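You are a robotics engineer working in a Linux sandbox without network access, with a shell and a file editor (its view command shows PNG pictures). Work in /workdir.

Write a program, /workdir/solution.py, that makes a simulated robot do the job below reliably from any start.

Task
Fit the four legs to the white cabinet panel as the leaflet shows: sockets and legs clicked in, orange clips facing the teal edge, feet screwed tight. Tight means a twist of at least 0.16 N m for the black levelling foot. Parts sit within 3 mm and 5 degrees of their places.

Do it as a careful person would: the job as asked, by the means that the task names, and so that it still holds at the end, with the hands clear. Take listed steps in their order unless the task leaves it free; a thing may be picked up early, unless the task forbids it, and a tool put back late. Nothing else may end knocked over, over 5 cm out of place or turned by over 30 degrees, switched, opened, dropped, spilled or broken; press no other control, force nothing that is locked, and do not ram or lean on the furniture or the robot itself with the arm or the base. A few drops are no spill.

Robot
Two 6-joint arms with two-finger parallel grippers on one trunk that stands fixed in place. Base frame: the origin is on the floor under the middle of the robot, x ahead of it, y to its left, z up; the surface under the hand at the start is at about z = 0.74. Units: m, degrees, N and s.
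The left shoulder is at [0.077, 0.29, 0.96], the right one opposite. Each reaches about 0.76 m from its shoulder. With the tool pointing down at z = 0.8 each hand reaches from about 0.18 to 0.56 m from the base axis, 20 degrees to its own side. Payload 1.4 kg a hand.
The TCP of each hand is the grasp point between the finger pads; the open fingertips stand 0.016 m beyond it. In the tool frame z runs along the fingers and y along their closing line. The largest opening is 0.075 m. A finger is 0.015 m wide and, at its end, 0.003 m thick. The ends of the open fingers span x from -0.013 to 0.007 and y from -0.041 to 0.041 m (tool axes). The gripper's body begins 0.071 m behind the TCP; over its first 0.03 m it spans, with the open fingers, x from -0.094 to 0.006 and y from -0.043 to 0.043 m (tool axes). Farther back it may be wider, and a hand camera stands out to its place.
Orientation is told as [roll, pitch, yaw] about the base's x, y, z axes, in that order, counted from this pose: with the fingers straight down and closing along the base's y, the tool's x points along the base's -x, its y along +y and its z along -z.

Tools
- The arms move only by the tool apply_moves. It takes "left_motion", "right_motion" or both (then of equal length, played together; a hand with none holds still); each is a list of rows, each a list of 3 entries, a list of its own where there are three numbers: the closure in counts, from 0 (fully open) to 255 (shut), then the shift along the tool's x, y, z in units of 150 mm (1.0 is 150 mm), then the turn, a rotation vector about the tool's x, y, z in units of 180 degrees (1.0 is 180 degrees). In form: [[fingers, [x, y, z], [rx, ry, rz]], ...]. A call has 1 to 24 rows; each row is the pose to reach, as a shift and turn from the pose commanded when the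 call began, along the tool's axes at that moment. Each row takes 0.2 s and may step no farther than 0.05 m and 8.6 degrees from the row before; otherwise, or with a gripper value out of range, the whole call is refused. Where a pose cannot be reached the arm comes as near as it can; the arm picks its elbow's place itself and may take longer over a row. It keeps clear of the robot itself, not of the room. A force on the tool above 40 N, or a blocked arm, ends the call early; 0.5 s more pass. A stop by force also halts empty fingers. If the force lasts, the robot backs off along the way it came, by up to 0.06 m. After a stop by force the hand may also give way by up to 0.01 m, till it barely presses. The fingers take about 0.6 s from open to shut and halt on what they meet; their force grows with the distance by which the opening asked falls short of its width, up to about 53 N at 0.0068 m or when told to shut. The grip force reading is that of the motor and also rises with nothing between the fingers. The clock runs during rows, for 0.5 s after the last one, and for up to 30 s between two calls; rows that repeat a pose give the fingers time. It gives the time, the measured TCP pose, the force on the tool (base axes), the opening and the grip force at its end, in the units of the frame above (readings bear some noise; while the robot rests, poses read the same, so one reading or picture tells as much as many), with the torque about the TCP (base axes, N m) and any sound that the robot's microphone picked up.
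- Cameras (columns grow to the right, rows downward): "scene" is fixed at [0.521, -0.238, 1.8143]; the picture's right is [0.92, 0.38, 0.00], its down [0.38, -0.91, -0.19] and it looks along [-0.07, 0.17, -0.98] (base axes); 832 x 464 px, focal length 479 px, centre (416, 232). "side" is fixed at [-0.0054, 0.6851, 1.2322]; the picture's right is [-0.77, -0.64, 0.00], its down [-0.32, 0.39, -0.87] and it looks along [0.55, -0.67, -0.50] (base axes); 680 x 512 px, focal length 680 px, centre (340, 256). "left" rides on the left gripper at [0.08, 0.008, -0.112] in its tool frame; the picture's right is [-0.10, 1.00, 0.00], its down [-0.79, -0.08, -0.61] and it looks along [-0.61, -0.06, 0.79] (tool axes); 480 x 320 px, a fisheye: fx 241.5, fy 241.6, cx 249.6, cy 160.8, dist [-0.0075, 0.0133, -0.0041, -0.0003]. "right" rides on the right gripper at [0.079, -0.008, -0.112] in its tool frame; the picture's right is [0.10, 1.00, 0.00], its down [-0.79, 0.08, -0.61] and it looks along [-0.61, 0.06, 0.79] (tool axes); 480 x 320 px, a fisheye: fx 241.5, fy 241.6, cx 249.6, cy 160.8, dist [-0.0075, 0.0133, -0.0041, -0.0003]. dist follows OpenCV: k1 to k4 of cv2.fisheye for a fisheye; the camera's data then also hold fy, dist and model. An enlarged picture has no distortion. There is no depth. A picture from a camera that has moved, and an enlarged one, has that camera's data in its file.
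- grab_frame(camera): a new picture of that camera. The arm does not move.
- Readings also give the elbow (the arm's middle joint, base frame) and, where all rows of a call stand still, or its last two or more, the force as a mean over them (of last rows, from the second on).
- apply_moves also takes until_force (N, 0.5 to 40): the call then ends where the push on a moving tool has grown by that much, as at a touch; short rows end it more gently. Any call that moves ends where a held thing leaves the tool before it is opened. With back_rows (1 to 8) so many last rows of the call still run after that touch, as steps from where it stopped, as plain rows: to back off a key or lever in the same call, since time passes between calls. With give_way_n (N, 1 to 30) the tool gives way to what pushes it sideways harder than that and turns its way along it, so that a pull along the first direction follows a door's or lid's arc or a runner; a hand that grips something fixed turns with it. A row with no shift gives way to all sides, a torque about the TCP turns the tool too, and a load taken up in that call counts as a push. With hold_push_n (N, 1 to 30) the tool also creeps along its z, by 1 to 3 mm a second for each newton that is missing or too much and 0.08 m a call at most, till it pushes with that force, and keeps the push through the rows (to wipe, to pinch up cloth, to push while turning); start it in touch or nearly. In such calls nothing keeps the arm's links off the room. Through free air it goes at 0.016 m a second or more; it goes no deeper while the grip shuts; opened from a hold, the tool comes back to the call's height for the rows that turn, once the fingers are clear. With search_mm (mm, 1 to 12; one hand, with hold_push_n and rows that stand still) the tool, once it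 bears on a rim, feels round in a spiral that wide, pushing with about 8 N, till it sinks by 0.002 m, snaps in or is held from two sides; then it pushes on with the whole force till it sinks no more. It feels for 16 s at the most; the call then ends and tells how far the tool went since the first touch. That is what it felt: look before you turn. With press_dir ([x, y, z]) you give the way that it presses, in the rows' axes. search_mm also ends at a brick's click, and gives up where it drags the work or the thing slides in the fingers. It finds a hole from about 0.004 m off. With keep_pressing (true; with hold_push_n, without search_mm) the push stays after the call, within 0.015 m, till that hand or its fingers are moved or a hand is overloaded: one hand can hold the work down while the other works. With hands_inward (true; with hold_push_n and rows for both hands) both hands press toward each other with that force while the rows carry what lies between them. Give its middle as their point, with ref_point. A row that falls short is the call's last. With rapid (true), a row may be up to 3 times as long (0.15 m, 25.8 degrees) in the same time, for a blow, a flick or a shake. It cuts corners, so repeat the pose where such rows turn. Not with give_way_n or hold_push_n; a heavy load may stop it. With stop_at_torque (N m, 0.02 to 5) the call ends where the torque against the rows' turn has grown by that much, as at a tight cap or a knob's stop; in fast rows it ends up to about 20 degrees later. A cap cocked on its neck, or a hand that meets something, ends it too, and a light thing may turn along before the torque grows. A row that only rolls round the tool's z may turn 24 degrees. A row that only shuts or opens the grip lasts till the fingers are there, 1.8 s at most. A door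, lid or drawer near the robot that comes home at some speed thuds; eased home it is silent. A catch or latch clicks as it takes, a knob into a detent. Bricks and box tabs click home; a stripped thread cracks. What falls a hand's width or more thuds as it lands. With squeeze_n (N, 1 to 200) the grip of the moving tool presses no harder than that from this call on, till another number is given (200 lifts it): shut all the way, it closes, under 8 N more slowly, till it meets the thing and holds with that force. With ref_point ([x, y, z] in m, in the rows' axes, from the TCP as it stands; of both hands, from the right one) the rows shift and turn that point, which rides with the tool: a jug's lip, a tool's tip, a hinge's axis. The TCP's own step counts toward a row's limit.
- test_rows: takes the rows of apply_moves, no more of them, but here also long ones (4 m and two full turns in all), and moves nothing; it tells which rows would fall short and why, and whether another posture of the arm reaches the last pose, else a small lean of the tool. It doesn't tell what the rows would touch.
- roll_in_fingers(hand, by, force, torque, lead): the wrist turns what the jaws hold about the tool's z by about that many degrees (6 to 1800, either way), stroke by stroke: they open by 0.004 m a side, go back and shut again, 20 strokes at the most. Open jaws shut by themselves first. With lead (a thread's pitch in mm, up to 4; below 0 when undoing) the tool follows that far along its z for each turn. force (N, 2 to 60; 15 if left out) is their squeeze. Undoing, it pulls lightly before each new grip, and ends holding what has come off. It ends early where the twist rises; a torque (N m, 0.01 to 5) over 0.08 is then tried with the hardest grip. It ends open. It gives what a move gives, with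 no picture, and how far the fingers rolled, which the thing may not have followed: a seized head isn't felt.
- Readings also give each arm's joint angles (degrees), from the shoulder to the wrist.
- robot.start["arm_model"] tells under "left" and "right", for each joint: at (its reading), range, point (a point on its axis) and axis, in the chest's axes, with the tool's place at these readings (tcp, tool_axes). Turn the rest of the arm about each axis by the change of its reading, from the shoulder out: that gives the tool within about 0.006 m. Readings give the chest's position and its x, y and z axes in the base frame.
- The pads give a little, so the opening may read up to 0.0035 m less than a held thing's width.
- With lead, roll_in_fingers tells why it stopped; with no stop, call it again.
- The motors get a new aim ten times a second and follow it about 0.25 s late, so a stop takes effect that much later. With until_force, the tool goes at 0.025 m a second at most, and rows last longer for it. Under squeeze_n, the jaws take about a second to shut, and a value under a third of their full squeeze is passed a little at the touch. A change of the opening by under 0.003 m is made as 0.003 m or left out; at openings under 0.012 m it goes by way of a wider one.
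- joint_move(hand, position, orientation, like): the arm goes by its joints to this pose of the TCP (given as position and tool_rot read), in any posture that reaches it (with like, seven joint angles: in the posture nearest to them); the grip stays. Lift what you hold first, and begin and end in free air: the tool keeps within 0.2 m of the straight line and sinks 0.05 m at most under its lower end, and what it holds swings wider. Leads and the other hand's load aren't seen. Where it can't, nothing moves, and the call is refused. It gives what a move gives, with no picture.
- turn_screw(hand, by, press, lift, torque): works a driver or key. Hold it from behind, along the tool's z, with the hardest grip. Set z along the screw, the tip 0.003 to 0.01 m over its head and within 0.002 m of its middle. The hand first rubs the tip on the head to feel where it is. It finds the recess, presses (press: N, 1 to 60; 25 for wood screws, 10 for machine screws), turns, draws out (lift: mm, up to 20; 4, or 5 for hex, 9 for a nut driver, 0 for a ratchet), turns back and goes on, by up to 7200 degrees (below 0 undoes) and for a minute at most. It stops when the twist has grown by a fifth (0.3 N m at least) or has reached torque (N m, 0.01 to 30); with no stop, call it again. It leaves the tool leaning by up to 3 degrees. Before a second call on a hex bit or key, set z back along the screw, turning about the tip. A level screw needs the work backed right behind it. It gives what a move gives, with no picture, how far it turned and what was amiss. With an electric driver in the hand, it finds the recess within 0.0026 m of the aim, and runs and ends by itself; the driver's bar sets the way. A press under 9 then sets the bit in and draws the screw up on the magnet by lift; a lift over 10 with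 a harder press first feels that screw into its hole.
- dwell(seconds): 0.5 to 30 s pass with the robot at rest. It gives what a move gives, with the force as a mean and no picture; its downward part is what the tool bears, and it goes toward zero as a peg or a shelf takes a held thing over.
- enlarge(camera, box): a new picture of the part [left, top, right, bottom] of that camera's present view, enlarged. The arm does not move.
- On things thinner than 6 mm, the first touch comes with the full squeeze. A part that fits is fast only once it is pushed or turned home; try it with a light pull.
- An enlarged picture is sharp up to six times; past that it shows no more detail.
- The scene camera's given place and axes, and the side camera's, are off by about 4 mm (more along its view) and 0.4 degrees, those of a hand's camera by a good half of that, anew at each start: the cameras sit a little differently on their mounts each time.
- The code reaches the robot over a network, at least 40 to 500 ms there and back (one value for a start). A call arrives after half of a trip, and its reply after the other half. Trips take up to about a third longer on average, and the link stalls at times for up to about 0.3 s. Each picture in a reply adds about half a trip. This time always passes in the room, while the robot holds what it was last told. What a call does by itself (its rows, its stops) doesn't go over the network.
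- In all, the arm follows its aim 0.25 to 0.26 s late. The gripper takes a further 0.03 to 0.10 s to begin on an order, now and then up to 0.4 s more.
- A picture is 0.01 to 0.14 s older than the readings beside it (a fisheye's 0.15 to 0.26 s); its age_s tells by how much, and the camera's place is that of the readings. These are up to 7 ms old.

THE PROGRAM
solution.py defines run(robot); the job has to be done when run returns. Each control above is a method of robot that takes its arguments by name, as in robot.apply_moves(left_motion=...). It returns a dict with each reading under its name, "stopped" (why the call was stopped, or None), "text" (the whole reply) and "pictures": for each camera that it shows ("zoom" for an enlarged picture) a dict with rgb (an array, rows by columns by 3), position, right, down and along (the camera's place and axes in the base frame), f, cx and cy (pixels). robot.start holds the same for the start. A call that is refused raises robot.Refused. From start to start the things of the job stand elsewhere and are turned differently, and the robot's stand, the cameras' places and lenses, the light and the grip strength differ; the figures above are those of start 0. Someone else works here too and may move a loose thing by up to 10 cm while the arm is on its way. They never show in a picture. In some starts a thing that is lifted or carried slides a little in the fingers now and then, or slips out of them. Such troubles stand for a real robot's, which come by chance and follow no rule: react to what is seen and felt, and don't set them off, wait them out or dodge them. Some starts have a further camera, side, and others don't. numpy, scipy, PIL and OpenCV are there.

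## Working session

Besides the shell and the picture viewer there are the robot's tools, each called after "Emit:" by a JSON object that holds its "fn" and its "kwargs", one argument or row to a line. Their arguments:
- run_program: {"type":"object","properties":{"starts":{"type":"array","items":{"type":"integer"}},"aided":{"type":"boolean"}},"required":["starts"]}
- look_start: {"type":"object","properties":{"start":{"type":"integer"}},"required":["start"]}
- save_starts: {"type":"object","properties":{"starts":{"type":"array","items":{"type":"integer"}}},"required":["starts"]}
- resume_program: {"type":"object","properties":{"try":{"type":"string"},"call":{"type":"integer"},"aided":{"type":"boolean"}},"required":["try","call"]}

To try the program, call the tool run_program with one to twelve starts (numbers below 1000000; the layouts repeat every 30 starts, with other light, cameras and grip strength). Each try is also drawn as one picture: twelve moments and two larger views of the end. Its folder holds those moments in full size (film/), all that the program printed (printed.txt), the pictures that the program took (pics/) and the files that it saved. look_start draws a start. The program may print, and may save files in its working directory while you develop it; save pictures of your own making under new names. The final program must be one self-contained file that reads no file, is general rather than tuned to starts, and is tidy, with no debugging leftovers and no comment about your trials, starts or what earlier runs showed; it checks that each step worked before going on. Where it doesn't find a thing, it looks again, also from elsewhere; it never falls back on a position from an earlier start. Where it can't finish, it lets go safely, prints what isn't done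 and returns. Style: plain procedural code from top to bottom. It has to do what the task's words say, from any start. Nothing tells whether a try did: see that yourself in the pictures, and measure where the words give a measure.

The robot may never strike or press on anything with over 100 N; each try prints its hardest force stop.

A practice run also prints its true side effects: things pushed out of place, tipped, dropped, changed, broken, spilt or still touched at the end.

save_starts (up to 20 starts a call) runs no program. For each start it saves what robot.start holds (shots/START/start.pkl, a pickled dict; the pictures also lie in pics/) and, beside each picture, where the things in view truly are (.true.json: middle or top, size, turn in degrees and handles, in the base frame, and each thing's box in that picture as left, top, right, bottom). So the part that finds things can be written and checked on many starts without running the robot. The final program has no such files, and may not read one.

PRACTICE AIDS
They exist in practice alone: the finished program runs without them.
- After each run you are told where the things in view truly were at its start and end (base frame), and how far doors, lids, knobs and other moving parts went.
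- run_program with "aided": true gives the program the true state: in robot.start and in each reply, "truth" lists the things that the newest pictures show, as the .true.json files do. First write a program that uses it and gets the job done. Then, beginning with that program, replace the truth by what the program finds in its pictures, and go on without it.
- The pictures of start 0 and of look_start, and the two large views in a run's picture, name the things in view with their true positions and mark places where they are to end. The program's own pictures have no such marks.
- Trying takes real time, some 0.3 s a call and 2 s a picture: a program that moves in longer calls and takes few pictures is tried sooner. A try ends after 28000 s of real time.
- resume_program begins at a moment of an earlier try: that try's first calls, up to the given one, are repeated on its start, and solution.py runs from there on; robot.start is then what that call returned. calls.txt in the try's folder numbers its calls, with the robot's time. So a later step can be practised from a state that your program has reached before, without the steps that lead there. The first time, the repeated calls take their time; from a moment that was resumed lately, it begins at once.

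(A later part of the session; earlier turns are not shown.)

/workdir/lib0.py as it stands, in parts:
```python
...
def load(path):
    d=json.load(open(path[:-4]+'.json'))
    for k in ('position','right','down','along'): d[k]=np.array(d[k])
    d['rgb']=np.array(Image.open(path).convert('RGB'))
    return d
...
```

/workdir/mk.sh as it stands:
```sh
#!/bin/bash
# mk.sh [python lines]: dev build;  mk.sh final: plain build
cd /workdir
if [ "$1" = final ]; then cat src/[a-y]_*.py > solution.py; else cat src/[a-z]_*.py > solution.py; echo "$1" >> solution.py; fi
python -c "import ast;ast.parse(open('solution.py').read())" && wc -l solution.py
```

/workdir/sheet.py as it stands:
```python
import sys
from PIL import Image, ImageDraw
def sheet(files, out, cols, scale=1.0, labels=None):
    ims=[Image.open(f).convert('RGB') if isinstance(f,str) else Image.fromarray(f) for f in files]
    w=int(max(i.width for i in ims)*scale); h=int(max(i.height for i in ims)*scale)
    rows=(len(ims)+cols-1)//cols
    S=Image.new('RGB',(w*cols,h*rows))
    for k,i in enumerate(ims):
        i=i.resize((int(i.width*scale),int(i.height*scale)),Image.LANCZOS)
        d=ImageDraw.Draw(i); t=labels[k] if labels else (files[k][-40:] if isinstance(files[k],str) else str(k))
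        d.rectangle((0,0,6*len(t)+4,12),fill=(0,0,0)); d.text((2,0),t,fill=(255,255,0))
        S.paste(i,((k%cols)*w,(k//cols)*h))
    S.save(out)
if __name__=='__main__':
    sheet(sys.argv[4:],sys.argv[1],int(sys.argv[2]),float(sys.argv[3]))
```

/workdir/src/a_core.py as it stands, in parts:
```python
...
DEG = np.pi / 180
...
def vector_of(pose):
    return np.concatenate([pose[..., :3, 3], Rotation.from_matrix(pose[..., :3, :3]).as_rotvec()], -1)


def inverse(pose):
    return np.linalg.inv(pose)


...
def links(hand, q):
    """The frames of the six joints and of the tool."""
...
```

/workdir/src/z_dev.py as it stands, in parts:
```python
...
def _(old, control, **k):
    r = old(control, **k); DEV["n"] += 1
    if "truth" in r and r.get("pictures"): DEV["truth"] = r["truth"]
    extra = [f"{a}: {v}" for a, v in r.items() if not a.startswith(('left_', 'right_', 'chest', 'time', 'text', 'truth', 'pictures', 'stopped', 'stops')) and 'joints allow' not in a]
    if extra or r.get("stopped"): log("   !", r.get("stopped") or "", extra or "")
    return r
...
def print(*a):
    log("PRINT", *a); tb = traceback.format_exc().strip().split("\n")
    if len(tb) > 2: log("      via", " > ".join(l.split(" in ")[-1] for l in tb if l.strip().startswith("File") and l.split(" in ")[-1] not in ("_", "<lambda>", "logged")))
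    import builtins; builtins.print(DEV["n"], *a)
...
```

```bash
cd /workdir; cut -c1-190 runs/020_start0/log.txt
```

```text
2 STEP () t 2
3    !  ['taken: ']
4    !  ['2.24 times; it has an f, cx and cy of its own: ']
5    !  ['2.25 times; it has an f, cx and cy of its own: ']
6    !  ['2.24 times; it has an f, cx and cy of its own: ']
7    !  ['2.24 times; it has an f, cx and cy of its own: ']
8    !  ['2.24 times; it has an f, cx and cy of its own: ']
9    !  ['2.24 times; it has an f, cx and cy of its own: ']
9 survey cffffllllssss panel [458.7 -32.9] 179.8 off [ 3.7 -2.8  0. ]
9 STEP ('left',) t 11
12    !  ['1.79 times; it has an f, cx and cy of its own: ']
14    !  ['1.38 times; it has an f, cx and cy of its own: ']
16    !  ['1.31 times; it has an f, cx and cy of its own: ']
18    !  ['1.72 times; it has an f, cx and cy of its own: ']
20    !  ['1.82 times; it has an f, cx and cy of its own: ']
22    !  ['1.28 times; it has an f, cx and cy of its own: ']
24    !  ['1.40 times; it has an f, cx and cy of its own: ']
26    !  ['1.56 times; it has an f, cx and cy of its own: ']
28    !  ['1.62 times; it has an f, cx and cy of its own: ']
30    !  ['1.68 times; it has an f, cx and cy of its own: ']
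30 calibrate left [2.4 0.5 1.1 1.5 1.1 1.6 1.3 1.  1.7 1. ]
30 STEP ('right',) t 32
35    !  ['1.83 times; it has an f, cx and cy of its own: ']
37    !  ['1.43 times; it has an f, cx and cy of its own: ']
39    !  ['1.35 times; it has an f, cx and cy of its own: ']
41    !  ['1.73 times; it has an f, cx and cy of its own: ']
43    !  ['1.37 times; it has an f, cx and cy of its own: ']
45    !  ['1.44 times; it has an f, cx and cy of its own: ']
47    !  ['1.55 times; it has an f, cx and cy of its own: ']
49    !  ['2.17 times; it has an f, cx and cy of its own: ']
51    !  ['1.42 times; it has an f, cx and cy of its own: ']
53    !  ['2.07 times; it has an f, cx and cy of its own: ']
53 calibrate right [1.7 0.3 1.3 0.7 1.  0.7 0.8 0.5 0.9 0.5]
53 STEP ('socket', 0) t 54
53  plan left 0.5 [425.7 189.7 763.2] tilt 3 
59    !  ['3.23 times; it has an f, cx and cy of its own: ']
59   look_at share 1.00 found 114 moved [ 2.4 -3.   0.3] 3deg err[ 3.4 -1.5 -0.5] tilt 0/0
60     steer 1 [-0.5 -0.3 -2.9] 0.6deg lag [-0.2 -0.4  0.4 -0.5  0.1 -0.2]
62     steer 2 [ 0.1 -0.3 -0.6] 0.1deg lag [-0.2  0.1 -0.2 -0.3  0.2 -0.5]
67     steer 5 [ 0.1 -0.7 -0.1] 0.0deg lag [-0.   0.2 -0.1  0.1 -0.2 -0.1]
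68   shut 0.0423 tilt 23
70     steer 2 [ 0.4 -0.3 -0.2] 0.3deg lag [ 0.  -0.7  0.1  0.1  0.1 -0. ]
71     steer 1 [ 1.7 -2.2  2.9] 0.5deg lag [ 0.3 -0.5  0.3  0.   0.4  0.2]
72    !  ['3.47 times; it has an f, cx and cy of its own: ']
72   in_hand share 0.98 found 71 moved [-0.2 -0.8 -0.2] [ 0.3  1.5 -0.1] err[ 3.5 -0.4  0.5] tilt 1/1
74    !  ['3.47 times; it has an f, cx and cy of its own: ']
74   in_hand share 1.00 found 71 moved [-1.1  0.2  0.1] [ 0.  -1.7 -0. ] err[ 3.1 -3.3 -0. ] tilt 2/2
75    !  ['1.52 times; it has an f, cx and cy of its own: ']
75   at_hole share 1.00 found 76 moved [ 0.9 -3.4  0.2] [ 0.2  0.1 -0. ]
76     steer 1 [-0.4  1.1 -1.3] 0.4deg lag [-0.1  0.5 -0.6 -0.2  0.2 -0.1]
81     steer 5 [ 0.2 -1.  -0. ] 0.3deg lag [-0.  -0.6 -0.4  0.4  0.1  0. ]
82    !  ['taken: ']
82   TRUE over rim [-2. -1.  4.] tilt 0 est [ 0.2 -1.   4. ]
83     steer 1 [ 0.6 -1.3  7.4] 0.5deg lag [ 0.   0.3 -0.4  0.  -0.1 -0. ]
83    push 8 [ 0.6 -1.3  4.4]
84   lower True [-1.2 -0.3  7.4] tilt 22
84    push 14 [-1.2 -0.3  2. ]
85    push 18 [-0.7  0.3  2. ]
86    !  ['heard: snap']
89     steer 1 [-2.3  1.1 -8.1] 0.8deg lag [-0.  -0.6 -0.6  0.7  0.2 -0. ]
89 STEP ('socket', 1) t 94
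89  plan right 0.3 [ 442.4 -249.8  763.1] tilt 1 
94    !  ['3.21 times; it has an f, cx and cy of its own: ']
94   look_at share 0.98 found 98 moved [-0.4 -0.6  0.8] 2deg err[-1.8 -0.6 -0.1] tilt 2/0
95     steer 1 [-0.9  0.9 -2.3] 0.4deg lag [ 0.2 -0.1 -0.3  0.1  0.2  0.3]
97     steer 2 [ 1.1  0.8 -0. ] 0.2deg lag [ 0.1  0.3  0.4 -0.5  0.5  0. ]
101     steer 4 [-0.  -0.3 -0.5] 0.2deg lag [ 0.1  0.2  0.1 -0.2 -0.1  0.2]
102   shut 0.0423 tilt 2
104     steer 2 [-0.3  0.4  1.2] 0.2deg lag [-0.  -0.2 -0.5  0.5 -0.   0.2]
105     steer 1 [-2.1 -0.8 -2. ] 0.3deg lag [ 0.1 -0.2 -1.   0.8 -0.   0.3]
106    !  ['3.39 times; it has an f, cx and cy of its own: ']
106   in_hand share 1.00 found 60 moved [-1.9  1.3 -0.4] [-0.1  1.9 -0. ] err[-1.7 -2.  -0.1] tilt 0/0
108    !  ['3.42 times; it has an f, cx and cy of its own: ']
108   in_hand share 1.00 found 58 moved [-0.4  0.2 -0.1] [ 0.2 -0.   0. ] err[-0.2 -0.2 -1.7] tilt 0/0
109    !  ['1.62 times; it has an f, cx and cy of its own: ']
109   at_hole share 1.00 found 42 moved [-0.8  0.4 -0.2] [-0.   0.   0.1]
112     steer 3 [2.3 0.6 1.4] 0.8deg lag [ 0.2 -0.4 -0.3  0.3 -0.   0.1]
117     steer 5 [3.1 0.8 3. ] 0.6deg lag [-0.2 -0.2  0.6 -0.4 -0.  -0.3]
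118    !  ['taken: ']
118   TRUE over rim [1. 2. 8.] tilt 0 est [3.1 0.8 7. ]
119     steer 1 [ 0.5 -0.2  3.4] 0.3deg lag [-0.2  0.2  0.8 -0.7 -0.3 -0.4]
119    push 8 [ 0.5 -0.2  0.4]
120   lower True [ 0.8 -2.   3.1] tilt 2
120    push 14 [ 0.8 -2.   2. ]
121    push 18 [ 0.2 -0.7  2. ]
122    push 22 [ 0.6 -1.1  2. ]
123    !  ['heard: snap']
126     steer 1 [ 0.7 -0.2 -2.6] 0.1deg lag [ 0.  -0.1  0.1  0.3  0.2  0.1]
126 STEP ('socket', 2) t 137
126  plan left 1.0 [578.1 198.2 760.1] tilt 29 
130    !  ['3.22 times; it has an f, cx and cy of its own: ']
130   look_at share 0.99 found 127 moved [ 6.8 -1.8 -0.9] 1deg err[ 8.2 -1.8 -0.8] tilt 29/29
131     steer 1 [ 0.8  0.8 -0.5] 0.5deg lag [ 0.1 -0.5  1.1 -0.7  0.2  0.1]
132     steer 1 [0.4 1.1 0.3] 0.4deg lag [ 0.   0.2 -0.2  0.2  0.3  0.2]
137     steer 5 [ 2.  -1.1  4.8] 0.9deg lag [-0.1  0.3 -0.8  0.7  0.1 -0.3]
138   shut 0.0423 tilt 18
140     steer 2 [ 0.2 -0.4 -0.8] 0.4deg lag [ 0.1 -1.   0.8 -0.2  0.1 -0.1]
141     steer 1 [-1.3  0.8 -3.3] 0.2deg lag [ 0.1 -0.6 -0.7  0.7  0.2 -0. ]
142    !  ['3.37 times; it has an f, cx and cy of its own: ']
142   in_hand share 0.97 found 92 moved [-0.4 -0.6  1.1] [-0.5  0.4  0.6] err[ 9.7 -2.   0.2] tilt 30/30
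144    !  ['3.37 times; it has an f, cx and cy of its own: ']
144   in_hand share 0.96 found 90 moved [-0.4 -0.1 -0.1] [-0.1 -0.6  0.1] err[ 2.5 -2.5  1. ] tilt 2/2
145    !  ['1.24 times; it has an f, cx and cy of its own: ']
145   at_hole share 0.97 found 111 moved [ 0.4 -3.9  0.6] [-0.4 -0.1  0. ]
148     steer 3 [-0.1  0.2 -1.4] 0.4deg lag [ 0.   0.2  0.1 -0.7 -0.1  0. ]
153     steer 5 [ 0.5 -1.   0.3] 0.2deg lag [-0.1  0.2  0.1 -0.2 -0.2 -0. ]
154    !  ['taken: ']
154   TRUE over rim [-1. -3.  4.] tilt 0 est [ 0.5 -1.   4.3]
155     steer 1 [ 2.3 -1.8  6.8] 1.0deg lag [-0.1  1.1  0.2 -0.3 -0.1  0. ]
155    push 8 [ 2.3 -1.8  3.8]
156   lower False [ 1.3 -1.5 11.2] tilt 46
158     steer 1 [-2.2  2.4 -5.9] 0.5deg lag [-0.1 -0.4 -0.7  0.8 -0.1 -0.1]
159    !  ['3.37 times; it has an f, cx and cy of its own: ']
159   in_hand share 0.91 found 87 moved [ 0.4 -0.1 -0. ] [-0.1  0.8  0.1] err[ 2.2 -1.3  0.4] tilt 1/1
161    !  ['3.37 times; it has an f, cx and cy of its own: ']
161   in_hand share 0.89 found 84 moved [-0.3  0.1 -0.1] [ 0.  -0.1 -0. ] err[ 2.1 -1.7  1. ] tilt 0/1
162    !  ['1.23 times; it has an f, cx and cy of its own: ']
162   at_hole share 0.99 found 115 moved [ 0.6 -3.1  0.7] [-0.3 -0.1  0.1]
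164     steer 2 [ 0.1  1.4 -0.5] 0.2deg lag [ 0.   0.3 -0.2 -0.2 -0.3  0.5]
169     steer 5 [-0.  0. -1.] 0.1deg lag [ 0.2 -0.5 -0.2 -0.   0.  -0. ]
170    !  ['taken: ']
170   TRUE over rim [-2.  0.  3.] tilt 0 est [-0.  0.  3.]
171     steer 1 [ 3.  -2.6  7.7] 0.9deg lag [ 0.1  0.4  0.3 -0.6 -0.1 -0.1]
171    push 8 [ 3.  -2.6  4.7]
172   lower False [ 1.3 -1.2 11.2] tilt 46
174     steer 1 [-3.   2.5 -4. ] 0.8deg lag [ 0.1 -0.2 -0.5  0.2  0.   0. ]
175    !  ['3.37 times; it has an f, cx and cy of its own: ']
175   in_hand share 0.89 found 83 moved [0.2 0.2 0.2] [-0.   0.1  0. ] err[ 1.7 -2.   0.3] tilt 1/1
177    !  ['3.40 times; it has an f, cx and cy of its own: ']
177   in_hand share 0.88 found 83 moved [-0.5 -0.1 -0.3] [ 0.  -0.1 -0. ] err[ 2.5 -1.2  0.5] tilt 1/1
178    !  ['1.24 times; it has an f, cx and cy of its own: ']
178   at_hole share 0.99 found 115 moved [ 0.9 -2.9  0.8] [-0.3 -0.   0.1]
180     steer 2 [0.2 0.2 0.5] 0.3deg lag [-0.   0.4 -0.1 -0.1 -0.4 -0.3]
185     steer 5 [ 0.9 -0.5  0.8] 0.2deg lag [-0.1 -0.6  0.6 -0.8  0.1  0.4]
186    !  ['taken: ']
186   TRUE over rim [-1. -3.  4.] tilt 0 est [ 0.9 -0.5  4.8]
187     steer 1 [ 0.9 -1.5  6.7] 1.1deg lag [-0.1  0.7 -0.  -0.1 -0.  -0.1]
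187    push 8 [ 0.9 -1.5  3.7]
188   lower False [ 0.1 -1.  11.5] tilt 46
190     steer 1 [-0.8 -0.6 -2.5] 0.4deg lag [-0.1 -0.2 -0.4  0.4  0.2 -0.3]
191    !  ['3.37 times; it has an f, cx and cy of its own: ']
191   in_hand share 0.90 found 85 moved [0.5 0.2 0.2] [-0.1  0.5  0.1] err[ 2.3 -2.2  0.8] tilt 0/1
193    !  ['3.40 times; it has an f, cx and cy of its own: ']
193   in_hand share 0.89 found 86 moved [-0.  -0.4 -0.2] [-0. -0.  0.] err[ 2.6 -1.   1. ] tilt 0/0
194    !  ['1.22 times; it has an f, cx and cy of its own: ']
194   at_hole share 0.99 found 117 moved [ 0.9 -2.5  0.5] [-0.3 -0.   0.1]
195     steer 1 [-0.7  0.4  2.2] 0.2deg lag [ 0.1 -0.1  0.5 -1.  -0.   0.3]
200     steer 5 [-0.1  0.   0.1] 0.1deg lag [ 0.1 -0.2  0.1 -0.6 -0.1  0.2]
201    !  ['taken: ']
201   TRUE over rim [0. 1. 4.] tilt 0 est [-0.1  0.   4.1]
202     steer 1 [ 4.  -2.8  6.5] 1.3deg lag [ 0.   0.5  0.5 -0.5  0.2  0.3]
202    push 8 [ 4.  -2.8  3.5]
203   lower False [ 2.8 -2.  10.8] tilt 47
205     steer 1 [-1.7  5.2 -6.3] 0.9deg lag [-0.1 -0.4 -0.9  0.8  0.3 -0.1]
206    !  ['3.37 times; it has an f, cx and cy of its own: ']
206   in_hand share 0.87 found 83 moved [-0.1  0.4  0.1] [ 0.   0.2 -0.1] err[ 2.4 -2.3  0.2] tilt 1/1
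208    !  ['3.40 times; it has an f, cx and cy of its own: ']
208   in_hand share 0.88 found 84 moved [-0.1  0.  -0. ] [ 0.  -0.1 -0. ] err[ 1.9 -2.3  0.1] tilt 0/0
209    !  ['1.21 times; it has an f, cx and cy of its own: ']
209   at_hole share 0.98 found 115 moved [ 0.2 -3.4  0.6] [-0.3 -0.1 -0. ]
211     steer 2 [-0.  -0.5  1.6] 0.5deg lag [-0.2  0.7 -0.8  0.5 -0.5 -0.2]
216     steer 5 [ 0.3 -1.1 -0.1] 0.1deg lag [-0.1 -0.6  0.6 -0.9 -0.6  0.3]
217    !  ['taken: ']
217   TRUE over rim [-4. -3.  4.] tilt 0 est [ 0.3 -1.1  3.9]
218     steer 1 [2.  0.1 6.5] 1.1deg lag [-0.1  0.5  0.2 -0.5 -0.2  0.3]
218    push 8 [2.  0.1 3.5]
219   lower True [-0.7  1.6  5.9] tilt 47
219    push 14 [-3.8  1.1  2. ]
220    push 18 [-1.5  1.4  2. ]
221    !  ['heard: snap']
224     steer 1 [-1.   1.5 -3.2] 0.3deg lag [ 0.1 -0.3 -0.3  0.4  0.2  0.3]
224 STEP ('socket', 3) t 253
224  plan right 1.0 [ 586.8 -245.9  759.6] tilt 28 
228    !  ['3.26 times; it has an f, cx and cy of its own: ']
228   look_at share 0.98 found 120 moved [ 2.9  0.5 -0.7] 1deg err[ 2.   0.4 -1.1] tilt 29/29
229     steer 1 [ 0.9  0.1 -2.7] 0.9deg lag [ 0.2 -0.6  1.5 -0.7  0.2  0.1]
233     steer 4 [ 0.6  0.1 -0.4] 0.3deg lag [ 0.2  0.5 -0.4  0.3  0.3 -0.2]
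238     steer 5 [-0.3  0.2  1.4] 0.1deg lag [-0.   0.2 -1.   0.6 -0.   0. ]
239   shut 0.0428 tilt 16
241     steer 2 [1.9 0.7 2.3] 0.2deg lag [-0.1 -1.   0.7 -0.3  0.  -0. ]
242     steer 1 [ 0.4 -0.2  0.5] 0.4deg lag [-0.1 -0.5 -0.   0.5 -0.   0.1]
243    !  ['3.39 times; it has an f, cx and cy of its own: ']
243   in_hand share 0.83 found 70 moved [ 1.9  0.2 -3.1] [ 1.2 -2.8 -1.1] err[-0.3 -0.8  1.3] tilt 26/29
245    !  ['3.35 times; it has an f, cx and cy of its own: ']
245   in_hand share 0.98 found 86 moved [0.7 0.5 1.9] [ 0.3  2.4 -0.3] err[-0.4 -0.9  1.2] tilt 4/4
246    !  ['1.17 times; it has an f, cx and cy of its own: ']
246   at_hole share 1.00 found 109 moved [-2.  -0.7  1.6] [-0.1 -0.3  0. ]
247     steer 1 [-1.8 -2.2 -0.9] 0.2deg lag [ 0.4 -0.6  0.3 -0.3  0.6  0.2]
252     steer 5 [-0.8  0.1 -0.7] 0.2deg lag [ 0.2  0.1 -0.2  0.   0.3  0.4]
253    !  ['taken: ']
253   TRUE over rim [-3.  2.  3.] tilt 1 est [-0.8  0.1  3.3]
254     steer 1 [ 0.8 -0.1  3.7] 0.4deg lag [ 0.1  0.7  0.2 -0.9 -0.1  0.1]
254    push 8 [ 0.8 -0.1  0.7]
255   lower True [-0.6  0.5  5.4] tilt 45
255    push 14 [-0.6  0.5  2. ]
256    push 18 [-0.1 -0.2  2. ]
257    push 22 [-0.3 -0.1  2. ]
258    !  ["right hand out of reach, approached as far as the arm can: row 5 (row 5: the arm would meet the robot's body; short by 0.006 m and 1.0 degrees)"]
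258    push 26 [-4.2  0.4  2. ]
259    !  ["right hand out of reach, approached as far as the arm can: row 1 (row 1: the arm would meet the robot's body; short by 0.012 m and 2.0 degrees)"]
259    push 30 [-4.   1.6  2. ]
260    !  ["right hand out of reach, approached as far as the arm can: row 1 (row 1: the arm would meet the robot's body; short by 0.014 m and 2.0 degrees)"]
260    push 35 [-4.   1.6  2. ]
261    !  ["right hand out of reach, approached as far as the arm can: row 1 (row 1: the arm would meet the robot's body; short by 0.013 m and 2.0 degrees)"]
268     steer 5 [-28.7  -4.8 -31.8] 10.1deg lag [ 1.6 -5.4 -0.5 -5.7  7.4  0.5]
270    !  ['1.40 times; it has an f, cx and cy of its own: ']
270   at_hole share 0.78 found 81 moved [ 1.6 -9.2 -0.4] [-0.5  0.1  0.4]
272    !  ['heard: snap']
275     steer 5 [-65.   -2.  -12.5] 18.5deg lag [ -0.8  -7.3  -0.4 -12.2   9.6   6.2]
280     steer 5 [-66.2   0.8  -0.5] 18.4deg lag [  0.4  -5.4   0.1 -13.7  10.5   5.7]
288     steer 5 [-57.8 -23.6 -35.9] 18.3deg lag [  1.3 -10.4  -0.5 -10.9   0.9   4.6]
288 STEP ('leg', 0) t 336
288 END t 336
```

View /workdir/runs/020_start0/film.png

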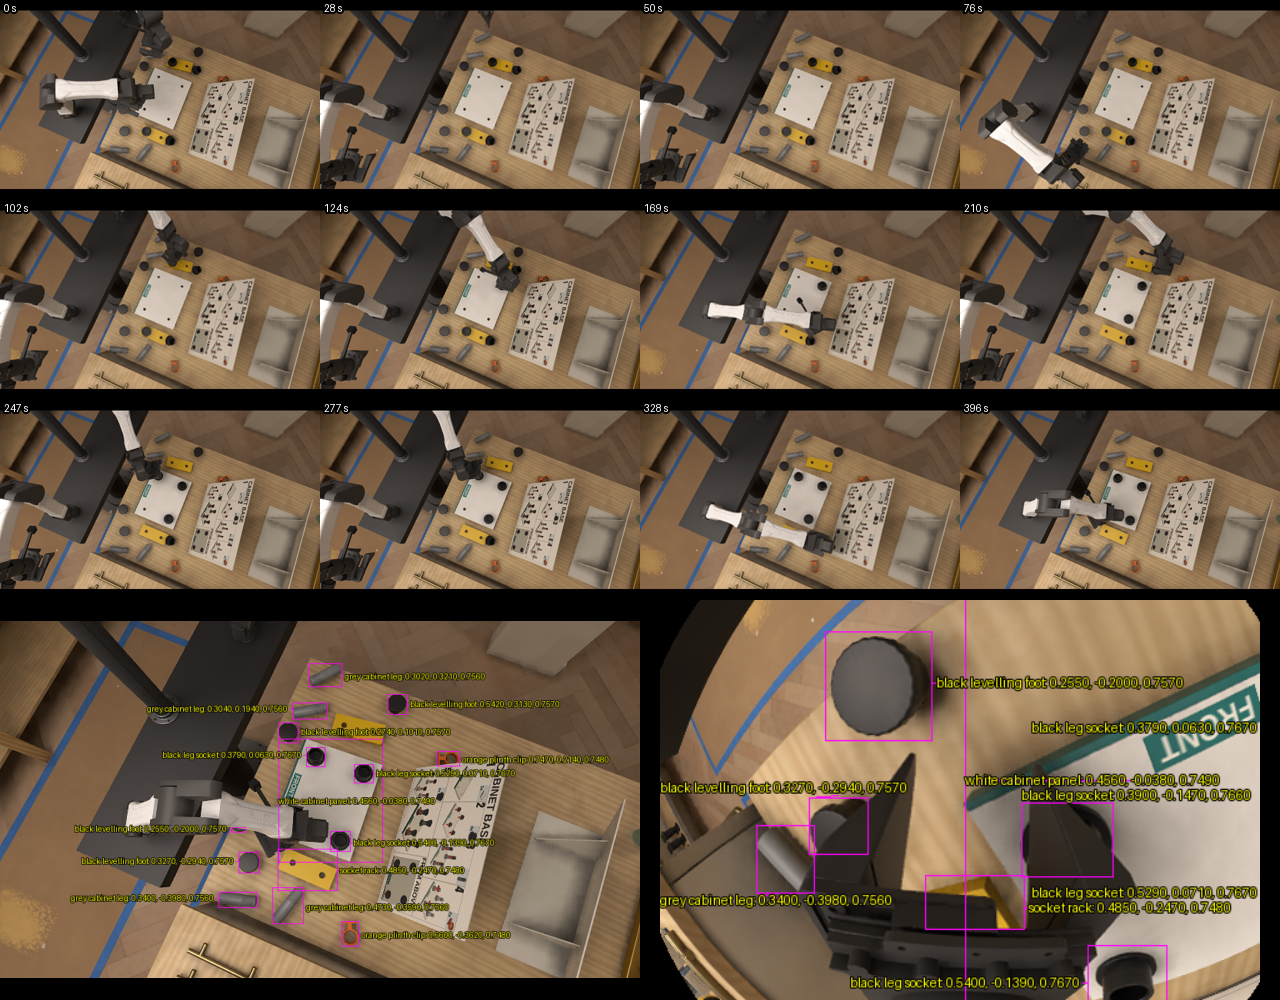

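```bash
cd /workdir; python - <<'E'
p='src/z_dev.py'; s=open(p).read()
s=s.replace("'stopped', 'stops')) and 'joints allow' not in a]","'stopped', 'stops', 'taken')) and 'joints allow' not in a and 'times; it' not in a]")
open(p,'w').write(s)
E
./mk.sh '
def script():
    out=[]
    for hand in HANDS:
        s=1 if hand=="left" else -1
        for p,az,tilt in (((0.5,0.08,0.87),-10,25),((0.36,0.1,0.87),100,45),((0.68,0.25,0.87),0,55),((0.3,0.3,0.87),0,0)):
            tool=shift(p[0],s*p[1],p[2])@pointing(s*az*DEG,tilt*DEG)
            if slack(motor_angles(hand,tool))<5*DEG: log("skip",hand,p); continue
            travel(hand,tool)
            sign=np.array([1,1,-1,1,1,1]); q0=ARM[hand]["aim"].copy()
            for d in (1.5,3,3.3,3.3,3.0,2.7,2.4,2.1,1.8,1.5,0,0,0.3,0.6,0.9,1.2,1.5):
                move(hand,[q0+sign*d*DEG],rest=1); out.append((hand,d,ARM[hand]["aim"].copy(),read_angles(hand),reading(hand,"joint angles")))
    pickle.dump(out,open("fr.pkl","wb"))
DEV.update(resume="/workdir/runs/020_start0/state_0053.pkl",script=script)'
```

```text
1774 solution.py
```

Emit:
{"fn": "resume_program", "kwargs": {
  "try": "runs/020_start0",
  "call": 53,
  "aided": true
}}

```text
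start 0: the program ran to its end; ended at 226 s after 113 calls; force stops 0; side effects: none; picture: runs/021_start0/film.png
truly, at the start (base frame, m): white cabinet panel middle [0.452, -0.03, 0.749], turned -90.0 degrees; orange plinth clip middle [0.747, 0.214, 0.748], turned -70.0 degrees; orange plinth clip middle [0.66, -0.362, 0.748], turned -156.0 degrees; black leg socket middle [0.421, 0.191, 0.764], turned -82.0 degrees; grey cabinet leg middle [0.302, 0.321, 0.756], turned 141.0 degrees; black levelling foot middle [0.542, 0.313, 0.757], turned -110.0 degrees; black leg socket middle [0.44, -0.247, 0.764], turned -90.0 degrees; grey cabinet leg middle [0.34, -0.398, 0.756], turned -73.0 degrees; black levelling foot middle [0.268, -0.184, 0.757], turned 81.0 degrees; black leg socket middle [0.573, 0.201, 0.76], turned -158.0 degrees; grey cabinet leg middle [0.304, 0.194, 0.756], turned -56.0 degrees; black levelling foot middle [0.274, 0.101, 0.757], turned 166.0 degrees; black leg socket middle [0.584, -0.243, 0.76], turned -147.0 degrees; grey cabinet leg middle [0.473, -0.359, 0.756], turned -105.0 degrees; black levelling foot middle [0.327, -0.294, 0.757], turned -22.0 degrees; socket rack middle [0.485, -0.247, 0.748], turned -90.0 degrees
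truly, at the end (base frame, m): white cabinet panel middle [0.452, -0.03, 0.749], turned -90.0 degrees; orange plinth clip middle [0.747, 0.214, 0.748], turned -70.0 degrees; orange plinth clip middle [0.66, -0.362, 0.748], turned -156.0 degrees; black leg socket middle [0.421, 0.191, 0.764], turned -82.0 degrees; grey cabinet leg middle [0.302, 0.321, 0.756], turned 141.0 degrees; black levelling foot middle [0.542, 0.313, 0.757], turned -110.0 degrees; black leg socket middle [0.44, -0.247, 0.764], turned -90.0 degrees; grey cabinet leg middle [0.34, -0.398, 0.756], turned -73.0 degrees; black levelling foot middle [0.268, -0.184, 0.757], turned 81.0 degrees; black leg socket middle [0.573, 0.201, 0.76], turned -158.0 degrees; grey cabinet leg middle [0.304, 0.194, 0.756], turned -56.0 degrees; black levelling foot middle [0.274, 0.101, 0.757], turned 166.0 degrees; black leg socket middle [0.584, -0.243, 0.76], turned -147.0 degrees; grey cabinet leg middle [0.473, -0.359, 0.756], turned -105.0 degrees; black levelling foot middle [0.327, -0.294, 0.757], turned -22.0 degrees; socket rack middle [0.485, -0.247, 0.748], turned -90.0 degrees
```

```bash
cd /workdir; cat runs/021_start0/log.txt; python - <<'E'
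import pickle,numpy as np
np.set_printoptions(precision=2,suppress=True,linewidth=200)
D=pickle.load(open('/workdir/runs/021_start0/fr.pkl','rb')); sign=np.array([1,1,-1,1,1,1])
for b in (0,1,4):
    B=D[b*17:(b+1)*17]; print(B[0][0],np.degrees(B[0][2]))
    for h,d,a,r,j in B: print(f'{d:4}',np.degrees(a-r)*sign)
E
```

```text
74 skip left (0.36, 0.1, 0.87)
130 skip right (0.36, 0.1, 0.87)
166 END t 89
left [-25.49  44.23  69.91  48.09  -5.95  -9.03]
 1.5 [0.2  0.4  0.59 0.66 0.24 0.47]
   3 [0.18 0.07 0.09 0.35 0.42 0.31]
 3.3 [0.09 0.4  0.49 0.5  0.14 0.14]
 3.3 [0.09 0.4  0.5  0.52 0.14 0.14]
 3.0 [-0.16  0.03  0.06  0.15 -0.17 -0.21]
 2.7 [-0.29 -0.07  0.45  0.51 -0.23 -0.44]
 2.4 [-0.06 -0.35  0.11  0.15 -0.08  0.05]
 2.1 [-0.2   0.05  0.76  0.49 -0.31 -0.21]
 1.8 [-0.23 -0.27  0.22  0.08 -0.64 -0.35]
 1.5 [-0.19 -0.52 -0.04 -0.14 -0.29 -0.22]
   0 [-0.23 -0.74 -0.38 -0.34 -0.53 -0.31]
   0 [-0.23 -0.74 -0.37 -0.32 -0.53 -0.31]
 0.3 [-0.05 -0.28  0.46  0.35 -0.24 -0.03]
 0.6 [ 0.08 -0.04  0.45  0.11  0.05  0.12]
 0.9 [0.24 0.17 0.61 0.36 0.34 0.38]
 1.2 [0.14 0.41 0.6  0.31 0.19 0.03]
 1.5 [0.13 0.65 0.78 0.6  0.36 0.22]
left [-4.16 52.61 69.69  8.88 -3.93  3.36]
 1.5 [-0.05 -0.07 -0.32 -0.04 -0.02  0.12]
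   3 [ 0.09  0.1  -0.04  0.16  0.44  0.4 ]
 3.3 [0.13 0.21 0.05 0.1  0.37 0.01]
 3.3 [0.13 0.18 0.   0.08 0.37 0.01]
 3.0 [-0.08 -0.    0.49  0.45  0.14 -0.22]
 2.7 [-0.18 -0.31  0.15  0.17 -0.18 -0.24]
 2.4 [-0.3  -0.5   0.18  0.28 -0.56 -0.4 ]
 2.1 [-0.12 -0.83 -0.17 -0.14 -0.12 -0.31]
 1.8 [-0.26 -0.65 -0.19 -0.08 -0.15 -0.19]
 1.5 [-0.39 -0.98 -0.61 -0.48 -0.5  -0.45]
   0 [-0.4  -0.49  0.04  0.05 -0.4  -0.25]
   0 [-0.26 -0.58  0.03  0.03 -0.37 -0.23]
 0.3 [-0.05 -0.31  0.32  0.37 -0.09 -0.12]
 0.6 [0.12 0.02 0.55 0.37 0.09 0.15]
 0.9 [0.01 0.26 0.37 0.27 0.09 0.19]
 1.2 [0.08 0.62 0.83 0.78 0.2  0.34]
 1.5 [0.22 0.77 0.7  0.46 0.42 0.18]
right [ 7.09 46.99 79.42 -2.86  4.7   3.83]
 1.5 [0.25 0.79 1.05 0.52 0.33 0.24]
   3 [0.28 0.6  0.79 0.79 0.68 0.19]
 3.3 [0.14 0.66 0.93 1.01 0.32 0.22]
 3.3 [0.14 0.66 0.93 1.01 0.32 0.22]
 3.0 [ 0.    0.46  0.56  0.55  0.07 -0.04]
 2.7 [-0.09  0.13  0.04 -0.14 -0.12 -0.31]
 2.4 [-0.07 -0.21 -0.41 -0.54 -0.17 -0.09]
 2.1 [-0.1  -0.42 -0.15 -0.24 -0.19 -0.39]
 1.8 [-0.03 -0.5  -0.09 -0.29 -0.14 -0.01]
 1.5 [-0.12 -0.69 -0.33 -0.53 -0.36 -0.24]
   0 [ 0.03 -0.74 -0.24 -0.11 -0.17 -0.02]
   0 [ 0.04 -0.72 -0.25 -0.14 -0.16 -0.01]
 0.3 [ 0.17 -0.34  0.36  0.3   0.11  0.13]
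 0.6 [ 0.14 -0.07  0.28 -0.07  0.21  0.34]
 0.9 [0.3  0.2  0.58 0.36 0.39 0.57]
 1.2 [0.34 0.46 0.83 0.46 0.63 0.22]
 1.5 [0.25 0.5  0.3  0.15 0.29 0.37]
```

```bash
cd /workdir; python - <<'E'
exec(open('/workdir/offl.py').read())
np.set_printoptions(precision=2,suppress=True,linewidth=200)
D=pickle.load(open('/workdir/runs/021_start0/fr.pkl','rb')); sign=np.array([1,1,-1,1,1,1])
for b in (0,4):
    B=D[b*17:(b+1)*17]; print(B[0][0],np.degrees(B[0][2]))
    for k,(h,d,a,r,j) in enumerate(B):
        e=vector_of(inverse(links(h,a)[6])@links(h,r)[6]); 
        print(f'{d:4}',np.degrees(r-B[k-1][3])*sign if k else '', j, e[:3]*1000,e[3:]/DEG)
E
```

```text
left [-25.49  44.23  69.91  48.09  -5.95  -9.03]
 1.5  [25.7 43.8  0.  70.5 47.5 96.2  9.5] [-0.56 -1.39 -0.64] [-0.1  -0.51 -0.33]
   3 [1.52 1.83 2.   1.81 1.32 1.66] [24.2 45.6  0.  68.7 49.1 94.9  7.9] [-1.13 -0.72 -0.02] [-0.32 -0.38 -0.16]
 3.3 [ 0.4  -0.03 -0.09  0.15  0.58  0.47] [23.8 45.7  0.  68.5 49.5 94.2  7.3] [-0.68 -0.45 -1.04] [-0.06 -0.43 -0.09]
 3.3 [ 0.    0.   -0.01 -0.02  0.    0.  ] [23.8 45.7  0.  68.5 49.5 94.2  7.3] [-0.65 -0.45 -0.94] [-0.06 -0.43 -0.09]
 3.0 [-0.05  0.07  0.14  0.07  0.01  0.05] [23.8 45.7  0.  68.5 49.4 94.3  7.4] [-0.47  0.97  0.16] [ 0.14 -0.09  0.04]
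 2.7 [-0.17 -0.2  -0.69 -0.66 -0.24 -0.06] [24.  45.6  0.  69.1 48.8 94.6  7.4] [0.76 2.05 2.5 ] [0.14 0.05 0.16]
 2.4 [-0.53 -0.02  0.05  0.06 -0.45 -0.8 ] [24.5 45.5  0.  69.2 48.8 94.9  8.1] [1.44 0.19 3.01] [ 0.02  0.32 -0.09]
 2.1 [-0.16 -0.7  -0.95 -0.64 -0.07 -0.04] [24.7 44.8  0.  70.  48.2 95.   8.2] [2.37 1.12 2.5 ] [0.21 0.26 0.03]
 1.8 [-0.27  0.02  0.24  0.12  0.03 -0.16] [25.  44.9  0.  69.7 48.4 95.   8.4] [2.21 0.41 2.79] [0.5  0.51 0.17]
 1.5 [-0.34 -0.05 -0.04 -0.08 -0.65 -0.42] [25.3 44.8  0.  69.8 48.3 95.7  8.8] [2.48 0.95 3.64] [0.13 0.67 0.11]
   0 [-1.46 -1.29 -1.16 -1.3  -1.25 -1.41] [26.8 43.5  0.  70.9 47.  97.  10.2] [2.14 0.5  3.93] [0.32 0.79 0.18]
   0 [ 0.    0.   -0.01 -0.02  0.    0.  ] [26.8 43.5  0.  70.9 47.  96.9 10.2] [2.18 0.5  4.03] [0.32 0.79 0.18]
 0.3 [ 0.12 -0.16 -0.53 -0.37  0.01  0.02] [26.6 43.4  0.  71.5 46.5 96.9 10.2] [ 2.75 -0.24  3.68] [0.15 0.43 0.03]
 0.6 [0.18 0.06 0.31 0.54 0.01 0.15] [26.5 43.4  0.  71.2 47.1 96.9 10.1] [ 2.66 -0.34  1.71] [-0.09  0.36 -0.  ]
 0.9 [0.14 0.08 0.15 0.06 0.01 0.04] [26.3 43.4  0.  71.1 47.2 96.9 10. ] [ 1.76 -1.12  0.74] [-0.27  0.01 -0.15]
 1.2 [0.39 0.06 0.31 0.34 0.45 0.65] [25.9 43.5  0.  70.8 47.5 96.5  9.4] [ 0.79 -0.46 -0.97] [-0.12 -0.17  0.09]
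 1.5 [0.32 0.06 0.11 0.02 0.14 0.11] [25.6 43.6  0.  70.6 47.6 96.3  9.3] [-0.27 -0.07 -1.83] [-0.24 -0.52 -0.14]
right [ 7.09 46.99 79.42 -2.86  4.7   3.83]
 1.5  [ 6.9 46.2  0.  80.4 -3.3 94.4  3.6] [-0.86 -2.15 -2.98] [-0.13 -0.23 -0.09]
   3 [1.47 1.69 1.76 1.23 1.15 1.55] [ 8.3 47.9  0.  78.8 -2.2 95.5  5.2] [-2.38 -1.27 -1.85] [-0.49 -0.53  0.03]
 3.3 [0.44 0.24 0.17 0.08 0.65 0.27] [ 8.7 48.1  0.  78.5 -2.  96.2  5.4] [-2.71 -0.75 -2.03] [-0.28 -0.71 -0.06]
 3.3 [ 0.  0. -0.  0.  0.  0.] [ 8.7 48.1  0.  78.5 -2.  96.2  5.4] [-2.71 -0.75 -2.03] [-0.28 -0.71 -0.06]
 3.0 [-0.16 -0.1   0.07  0.16 -0.05 -0.03] [ 8.6 48.1  0.  78.3 -1.8 96.1  5.4] [-1.9   0.22 -1.62] [-0.11 -0.44  0.09]
 2.7 [-0.21  0.03  0.22  0.39 -0.11 -0.04] [ 8.4 48.1  0.  78.2 -1.5 96.1  5.4] [-0.31  0.8  -0.77] [0.05 0.04 0.25]
 2.4 [-0.31  0.04  0.15  0.1  -0.25 -0.52] [ 8.1 48.1  0.  78.2 -1.6 95.7  4.8] [0.78 0.37 0.44] [0.13 0.32 0.01]
 2.1 [-0.28 -0.09 -0.56 -0.6  -0.27 -0.  ] [ 7.8 48.   0.  78.6 -2.  95.5  4.8] [3.81 0.64 1.66] [0.16 0.49 0.28]
 1.8 [-0.36 -0.22 -0.36 -0.25 -0.35 -0.67] [ 7.4 47.8  0.  79.1 -2.3 95.2  4.2] [ 5.23 -0.26  2.01] [ 0.17  0.68 -0.06]
 1.5 [-0.21 -0.11 -0.06 -0.05 -0.09 -0.08] [ 7.2 47.7  0.  79.1 -2.3 95.   4.1] [6.04 0.24 2.59] [0.32 0.86 0.1 ]
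   0 [-1.65 -1.45 -1.59 -1.93 -1.68 -1.72] [ 5.6 46.2  0.  80.7 -4.2 93.4  2.3] [ 5.51 -0.89  3.21] [0.23 0.6  0.  ]
   0 [-0.01 -0.02  0.01  0.03 -0.01 -0.01] [ 5.5 46.2  0.  80.7 -4.3 93.4  2.3] [ 5.34 -0.99  3.1 ] [0.23 0.6  0.  ]
 0.3 [ 0.17 -0.08 -0.31 -0.13  0.02  0.15] [ 5.7 46.2  0.  80.9 -4.4 93.5  2.5] [ 5.08 -1.78  1.81] [ 0.05  0.41 -0.07]
 0.6 [0.34 0.03 0.38 0.66 0.2  0.1 ] [ 6.1 46.2  0.  80.6 -3.8 93.6  2.6] [ 3.31 -1.27  0.32] [-0.08  0.42 -0.29]
 0.9 [ 0.14  0.03 -0.   -0.12  0.12  0.07] [ 6.2 46.2  0.  80.6 -3.8 93.7  2.6] [ 1.42 -2.68 -0.46] [-0.14  0.04 -0.41]
 1.2 [0.26 0.04 0.05 0.2  0.07 0.65] [ 6.5 46.2  0.  80.6 -3.7 93.8  3.3] [ 0.68 -2.17 -1.51] [-0.35 -0.05 -0.03]
 1.5 [0.38 0.26 0.83 0.61 0.64 0.16] [ 6.8 46.5  0.  79.7 -3.  94.4  3.5] [-2.96 -2.17 -1.97] [-0.1  -0.33 -0.2 ]
```

```bash
cd /workdir; ./mk.sh '
def script():
    hand="left"; np.set_printoptions(precision=2)
    travel(hand,shift(0.5,0.08,0.87)@pointing(-10*DEG,25*DEG))
    def step(tag,dq,rest=1):
        r0=read_angles(hand); move(hand,[ARM[hand]["aim"]+np.array(dq)*DEG],rest=rest); log(tag,"moved",(read_angles(hand)-r0)/DEG,"lag",(ARM[hand]["aim"]-read_angles(hand))/DEG)
    for k in range(6): step("tiny",[0,0,0,0,0,0.01])
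    for k in range(8): step("j6",[0,0,0,0,0,0.3])
    for k in range(8): step("j1",[0.2,0,0,0,0,0])
    for k in range(8): step("j3",[0,0,0.3,0,0,0])
    for k in range(4): step("j3 rest6",[0,0,0.3,0,0,0],6)
    log(JOB["readings"]["text"])
DEV.update(resume="/workdir/runs/020_start0/state_0053.pkl",script=script)'
```

```text
1773 solution.py
```

Emit:
{"fn": "resume_program", "kwargs": {
  "try": "runs/020_start0",
  "call": 53
}}

```text
start 0: the program ran to its end; ended at 138 s after 38 calls; force stops 0; side effects: none; picture: runs/022_start0/film.png
truly, at the start (base frame, m): white cabinet panel middle [0.452, -0.03, 0.749], turned -90.0 degrees; orange plinth clip middle [0.747, 0.214, 0.748], turned -70.0 degrees; orange plinth clip middle [0.66, -0.362, 0.748], turned -156.0 degrees; black leg socket middle [0.421, 0.191, 0.764], turned -82.0 degrees; grey cabinet leg middle [0.302, 0.321, 0.756], turned 141.0 degrees; black levelling foot middle [0.542, 0.313, 0.757], turned -110.0 degrees; black leg socket middle [0.44, -0.247, 0.764], turned -90.0 degrees; grey cabinet leg middle [0.34, -0.398, 0.756], turned -73.0 degrees; black levelling foot middle [0.268, -0.184, 0.757], turned 81.0 degrees; black leg socket middle [0.573, 0.201, 0.76], turned -158.0 degrees; grey cabinet leg middle [0.304, 0.194, 0.756], turned -56.0 degrees; black levelling foot middle [0.274, 0.101, 0.757], turned 166.0 degrees; black leg socket middle [0.584, -0.243, 0.76], turned -147.0 degrees; grey cabinet leg middle [0.473, -0.359, 0.756], turned -105.0 degrees; black levelling foot middle [0.327, -0.294, 0.757], turned -22.0 degrees; socket rack middle [0.485, -0.247, 0.748], turned -90.0 degrees
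truly, at the end (base frame, m): white cabinet panel middle [0.452, -0.03, 0.749], turned -90.0 degrees; orange plinth clip middle [0.747, 0.214, 0.748], turned -70.0 degrees; orange plinth clip middle [0.66, -0.362, 0.748], turned -156.0 degrees; black leg socket middle [0.421, 0.191, 0.764], turned -82.0 degrees; grey cabinet leg middle [0.302, 0.321, 0.756], turned 141.0 degrees; black levelling foot middle [0.542, 0.313, 0.757], turned -110.0 degrees; black leg socket middle [0.44, -0.247, 0.764], turned -90.0 degrees; grey cabinet leg middle [0.34, -0.398, 0.756], turned -73.0 degrees; black levelling foot middle [0.268, -0.184, 0.757], turned 81.0 degrees; black leg socket middle [0.573, 0.201, 0.76], turned -158.0 degrees; grey cabinet leg middle [0.304, 0.194, 0.756], turned -56.0 degrees; black levelling foot middle [0.274, 0.101, 0.757], turned 166.0 degrees; black leg socket middle [0.584, -0.243, 0.76], turned -147.0 degrees; grey cabinet leg middle [0.473, -0.359, 0.756], turned -105.0 degrees; black levelling foot middle [0.327, -0.294, 0.757], turned -22.0 degrees; socket rack middle [0.466, 0.197, 0.748], turned -82.0 degrees
```

```bash
cd /workdir; cut -c1-200 runs/022_start0/log.txt
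```

```text
58 tiny moved [ 0.02  0.01 -0.02  0.01  0.01  0.02] lag [ 0.21  0.37 -0.61  0.28 -0.18 -0.02]
59 tiny moved [0. 0. 0. 0. 0. 0.] lag [ 0.21  0.37 -0.61  0.28 -0.18 -0.01]
60 tiny moved [ 0.06  0.02 -0.03  0.01  0.02  0.06] lag [ 0.15  0.35 -0.57  0.27 -0.2  -0.06]
61 tiny moved [-0.02  0.03 -0.03  0.   -0.01 -0.02] lag [ 0.17  0.32 -0.55  0.27 -0.19 -0.03]
62 tiny moved [ 0.01  0.02 -0.05  0.03  0.    0.01] lag [ 0.17  0.3  -0.5   0.24 -0.2  -0.03]
63 tiny moved [ 0.04  0.02  0.02 -0.04  0.01  0.04] lag [ 0.13  0.29 -0.51  0.28 -0.21 -0.06]
64 j6 moved [-0.    0.22 -0.71  0.69 -0.03  0.08] lag [ 0.13  0.06  0.2  -0.42 -0.18  0.16]
65 j6 moved [ 0.   -0.   -0.02  0.02  0.    0.  ] lag [ 0.13  0.07  0.22 -0.44 -0.18  0.46]
66 j6 moved [ 0.06 -0.04  0.55 -0.76  0.05  0.54] lag [ 0.07  0.11 -0.34  0.32 -0.23  0.22]
67 j6 moved [ 0.07  0.05 -0.36  0.57  0.04  0.52] lag [-0.    0.06  0.02 -0.25 -0.27  0.  ]
68 j6 moved [-0.03 -0.09  0.1  -0.11 -0.03 -0.02] lag [ 0.03  0.15 -0.08 -0.14 -0.25  0.32]
69 j6 moved [-0.15  0.14 -0.15 -0.1  -0.16  0.43] lag [ 0.17  0.    0.07 -0.04 -0.08  0.19]
70 j6 moved [ 0.17  0.01  0.   -0.05  0.15  0.16] lag [ 0.01 -0.01  0.07  0.01 -0.24  0.33]
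71 j6 moved [-0.01 -0.08  0.08  0.06 -0.02  0.46] lag [ 0.01  0.07 -0.02 -0.05 -0.22  0.17]
72 j1 moved [ 0.07 -0.04  0.08 -0.03 -0.07  0.07] lag [ 0.14  0.11 -0.1  -0.02 -0.14  0.1 ]
73 j1 moved [ 0.16  0.04 -0.06  0.02  0.05 -0.13] lag [ 0.18  0.07 -0.04 -0.04 -0.19  0.24]
74 j1 moved [ 0.22 -0.02  0.1  -0.1   0.04  0.11] lag [ 0.16  0.09 -0.14  0.06 -0.23  0.12]
75 j1 moved [ 0.31  0.08 -0.16  0.08 -0.06  0.11] lag [ 0.05  0.01  0.02 -0.02 -0.17  0.02]
76 j1 moved [ 0.27 -0.07  0.1  -0.02 -0.01 -0.03] lag [-0.02  0.08 -0.08  0.   -0.16  0.05]
77 j1 moved [ 0.11  0.01 -0.01  0.02 -0.03 -0.08] lag [ 0.07  0.07 -0.07 -0.01 -0.13  0.13]
78 j1 moved [ 0.22 -0.09  0.23 -0.15  0.04  0.11] lag [ 0.05  0.16 -0.29  0.14 -0.17  0.02]
79 j1 moved [ 0.21  0.11 -0.18  0.07 -0.03 -0.08] lag [ 0.04  0.04 -0.12  0.07 -0.14  0.1 ]
80 j3 moved [-0.08 -0.04  0.51 -0.05 -0.14 -0.01] lag [ 0.12  0.08 -0.33  0.12 -0.01  0.11]
81 j3 moved [ 0.12  0.03  0.44 -0.18  0.15  0.01] lag [-0.    0.05 -0.47  0.3  -0.16  0.1 ]
82 j3 moved [-0.07 -0.04  0.45 -0.3  -0.07  0.02] lag [ 0.07  0.09 -0.62  0.6  -0.08  0.08]
83 j3 moved [-0.    0.02 -0.05  0.26 -0.17 -0.02] lag [ 0.07  0.08 -0.27  0.34  0.09  0.09]
84 j3 moved [ 0.16 -0.02  0.14  0.27  0.07  0.03] lag [-0.09  0.09 -0.1   0.07  0.02  0.06]
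85 j3 moved [-0.02 -0.13  0.78 -0.45  0.02 -0.03] lag [-0.07  0.22 -0.58  0.52 -0.01  0.08]
86 j3 moved [ 0.08  0.04  0.53 -0.26 -0.03  0.07] lag [-0.15  0.18 -0.81  0.78  0.02  0.02]
87 j3 moved [-0.1   0.15 -0.14  0.4  -0.04 -0.02] lag [-0.06  0.04 -0.37  0.38  0.07  0.03]
88 j3 rest6 moved [-0.05 -0.02  0.56 -0.25  0.06  0.04] lag [-0.01  0.06 -0.63  0.63  0.01 -0.  ]
89 j3 rest6 moved [ 0.   -0.06  0.2  -0.05  0.01 -0.  ] lag [-0.01  0.11 -0.54  0.67 -0.   -0.  ]
90 j3 rest6 moved [ 0.07  0.21 -0.33  0.72  0.01  0.04] lag [-0.08 -0.1   0.1  -0.05 -0.01 -0.05]
91 j3 rest6 moved [-0.07 -0.06  0.61 -0.23 -0.08 -0.09] lag [-0.01 -0.04 -0.21  0.18  0.07  0.04]
91 time: 137.8
left_position: [0.488, 0.1142, 0.8492]
left_tool_rot: [5.2, -16.5, -17.0]
left_wrist_force: [1.1, -0.8, 1.1]
left_mean force: [1.77, -0.85, 0.02]
left_torque: [0.04, 0.02, -0.02]
left_finger_gap: 0.0
left_gripper_force: 40.5
left_joint angles: [25.4, 42.8, 0.0, 75.2, 46.4, 97.5, 8.1]
left_elbow: [0.2402, 0.2151, 1.1539]
right_position: [0.0957, -0.4988, 1.0149]
right_tool_rot: [0.4, -5.1, -79.9]
right_wrist_force: [-0.5, 0.3, -0.2]
right_mean force: [0.16, -0.07, -0.56]
right_torque: [-0.05, -0.03, 0.06]
right_finger_gap: 0.0
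right_gripper_force: 40.6
right_joint angles: [-80.1, -9.7, 0.0, 104.8, 79.8, 89.6, -0.2]
right_elbow: [0.0562, -0.2762, 1.2199]
left joints allow a turn about the tool's z of: [130.0, -110.0]
chest position: [-0.0, 0.0, 0.9601]
chest axes: [[1.0, 0.0, 0.0], [0.0, 1.0, 0.0], [0.0, 0.0, 1.0]]
91 END t 22
```

```bash
cd /workdir; ./mk.sh '
def script():
    hand="left"; np.set_printoptions(precision=2)
    travel(hand,shift(0.5,0.08,0.87)@pointing(-10*DEG,25*DEG))
    def test(tag,v,rows=1,count=6):
        out=[]
        for k in range(count):
            p0=read_pose(hand); v=np.array(v,float)
            ask("apply_moves",left_motion=[[255,(v[:3]/150*t).tolist(),(v[3:]/180*t).tolist()] for t in list(np.arange(1,rows+1)/rows)+[1]])
            m=vector_of(inverse(p0)@read_pose(hand)); out.append(np.append(m[:3]*1000,m[3:]/DEG))
        out=np.array(out); log(tag,v,rows,"mean",out.mean(0),"std",out.std(0))
    for a in (0.03,0.1,0.3,1,3): test("roll",[0,0,0,0,0,a])
    test("roll",[0,0,0,0,0,0.3],12)
    for a in (0.1,0.3,1,3): test("z",[0,0,-a,0,0,0])
    test("z",[0,0,1,0,0,0],12)
    test("z",[0,0,3,0,0,0],12)
    for a in (0.1,0.3,1,3): test("x",[a,0,0,0,0,0])
DEV.update(resume="/workdir/runs/020_start0/state_0053.pkl",script=script)'
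```

```text
1778 solution.py
```

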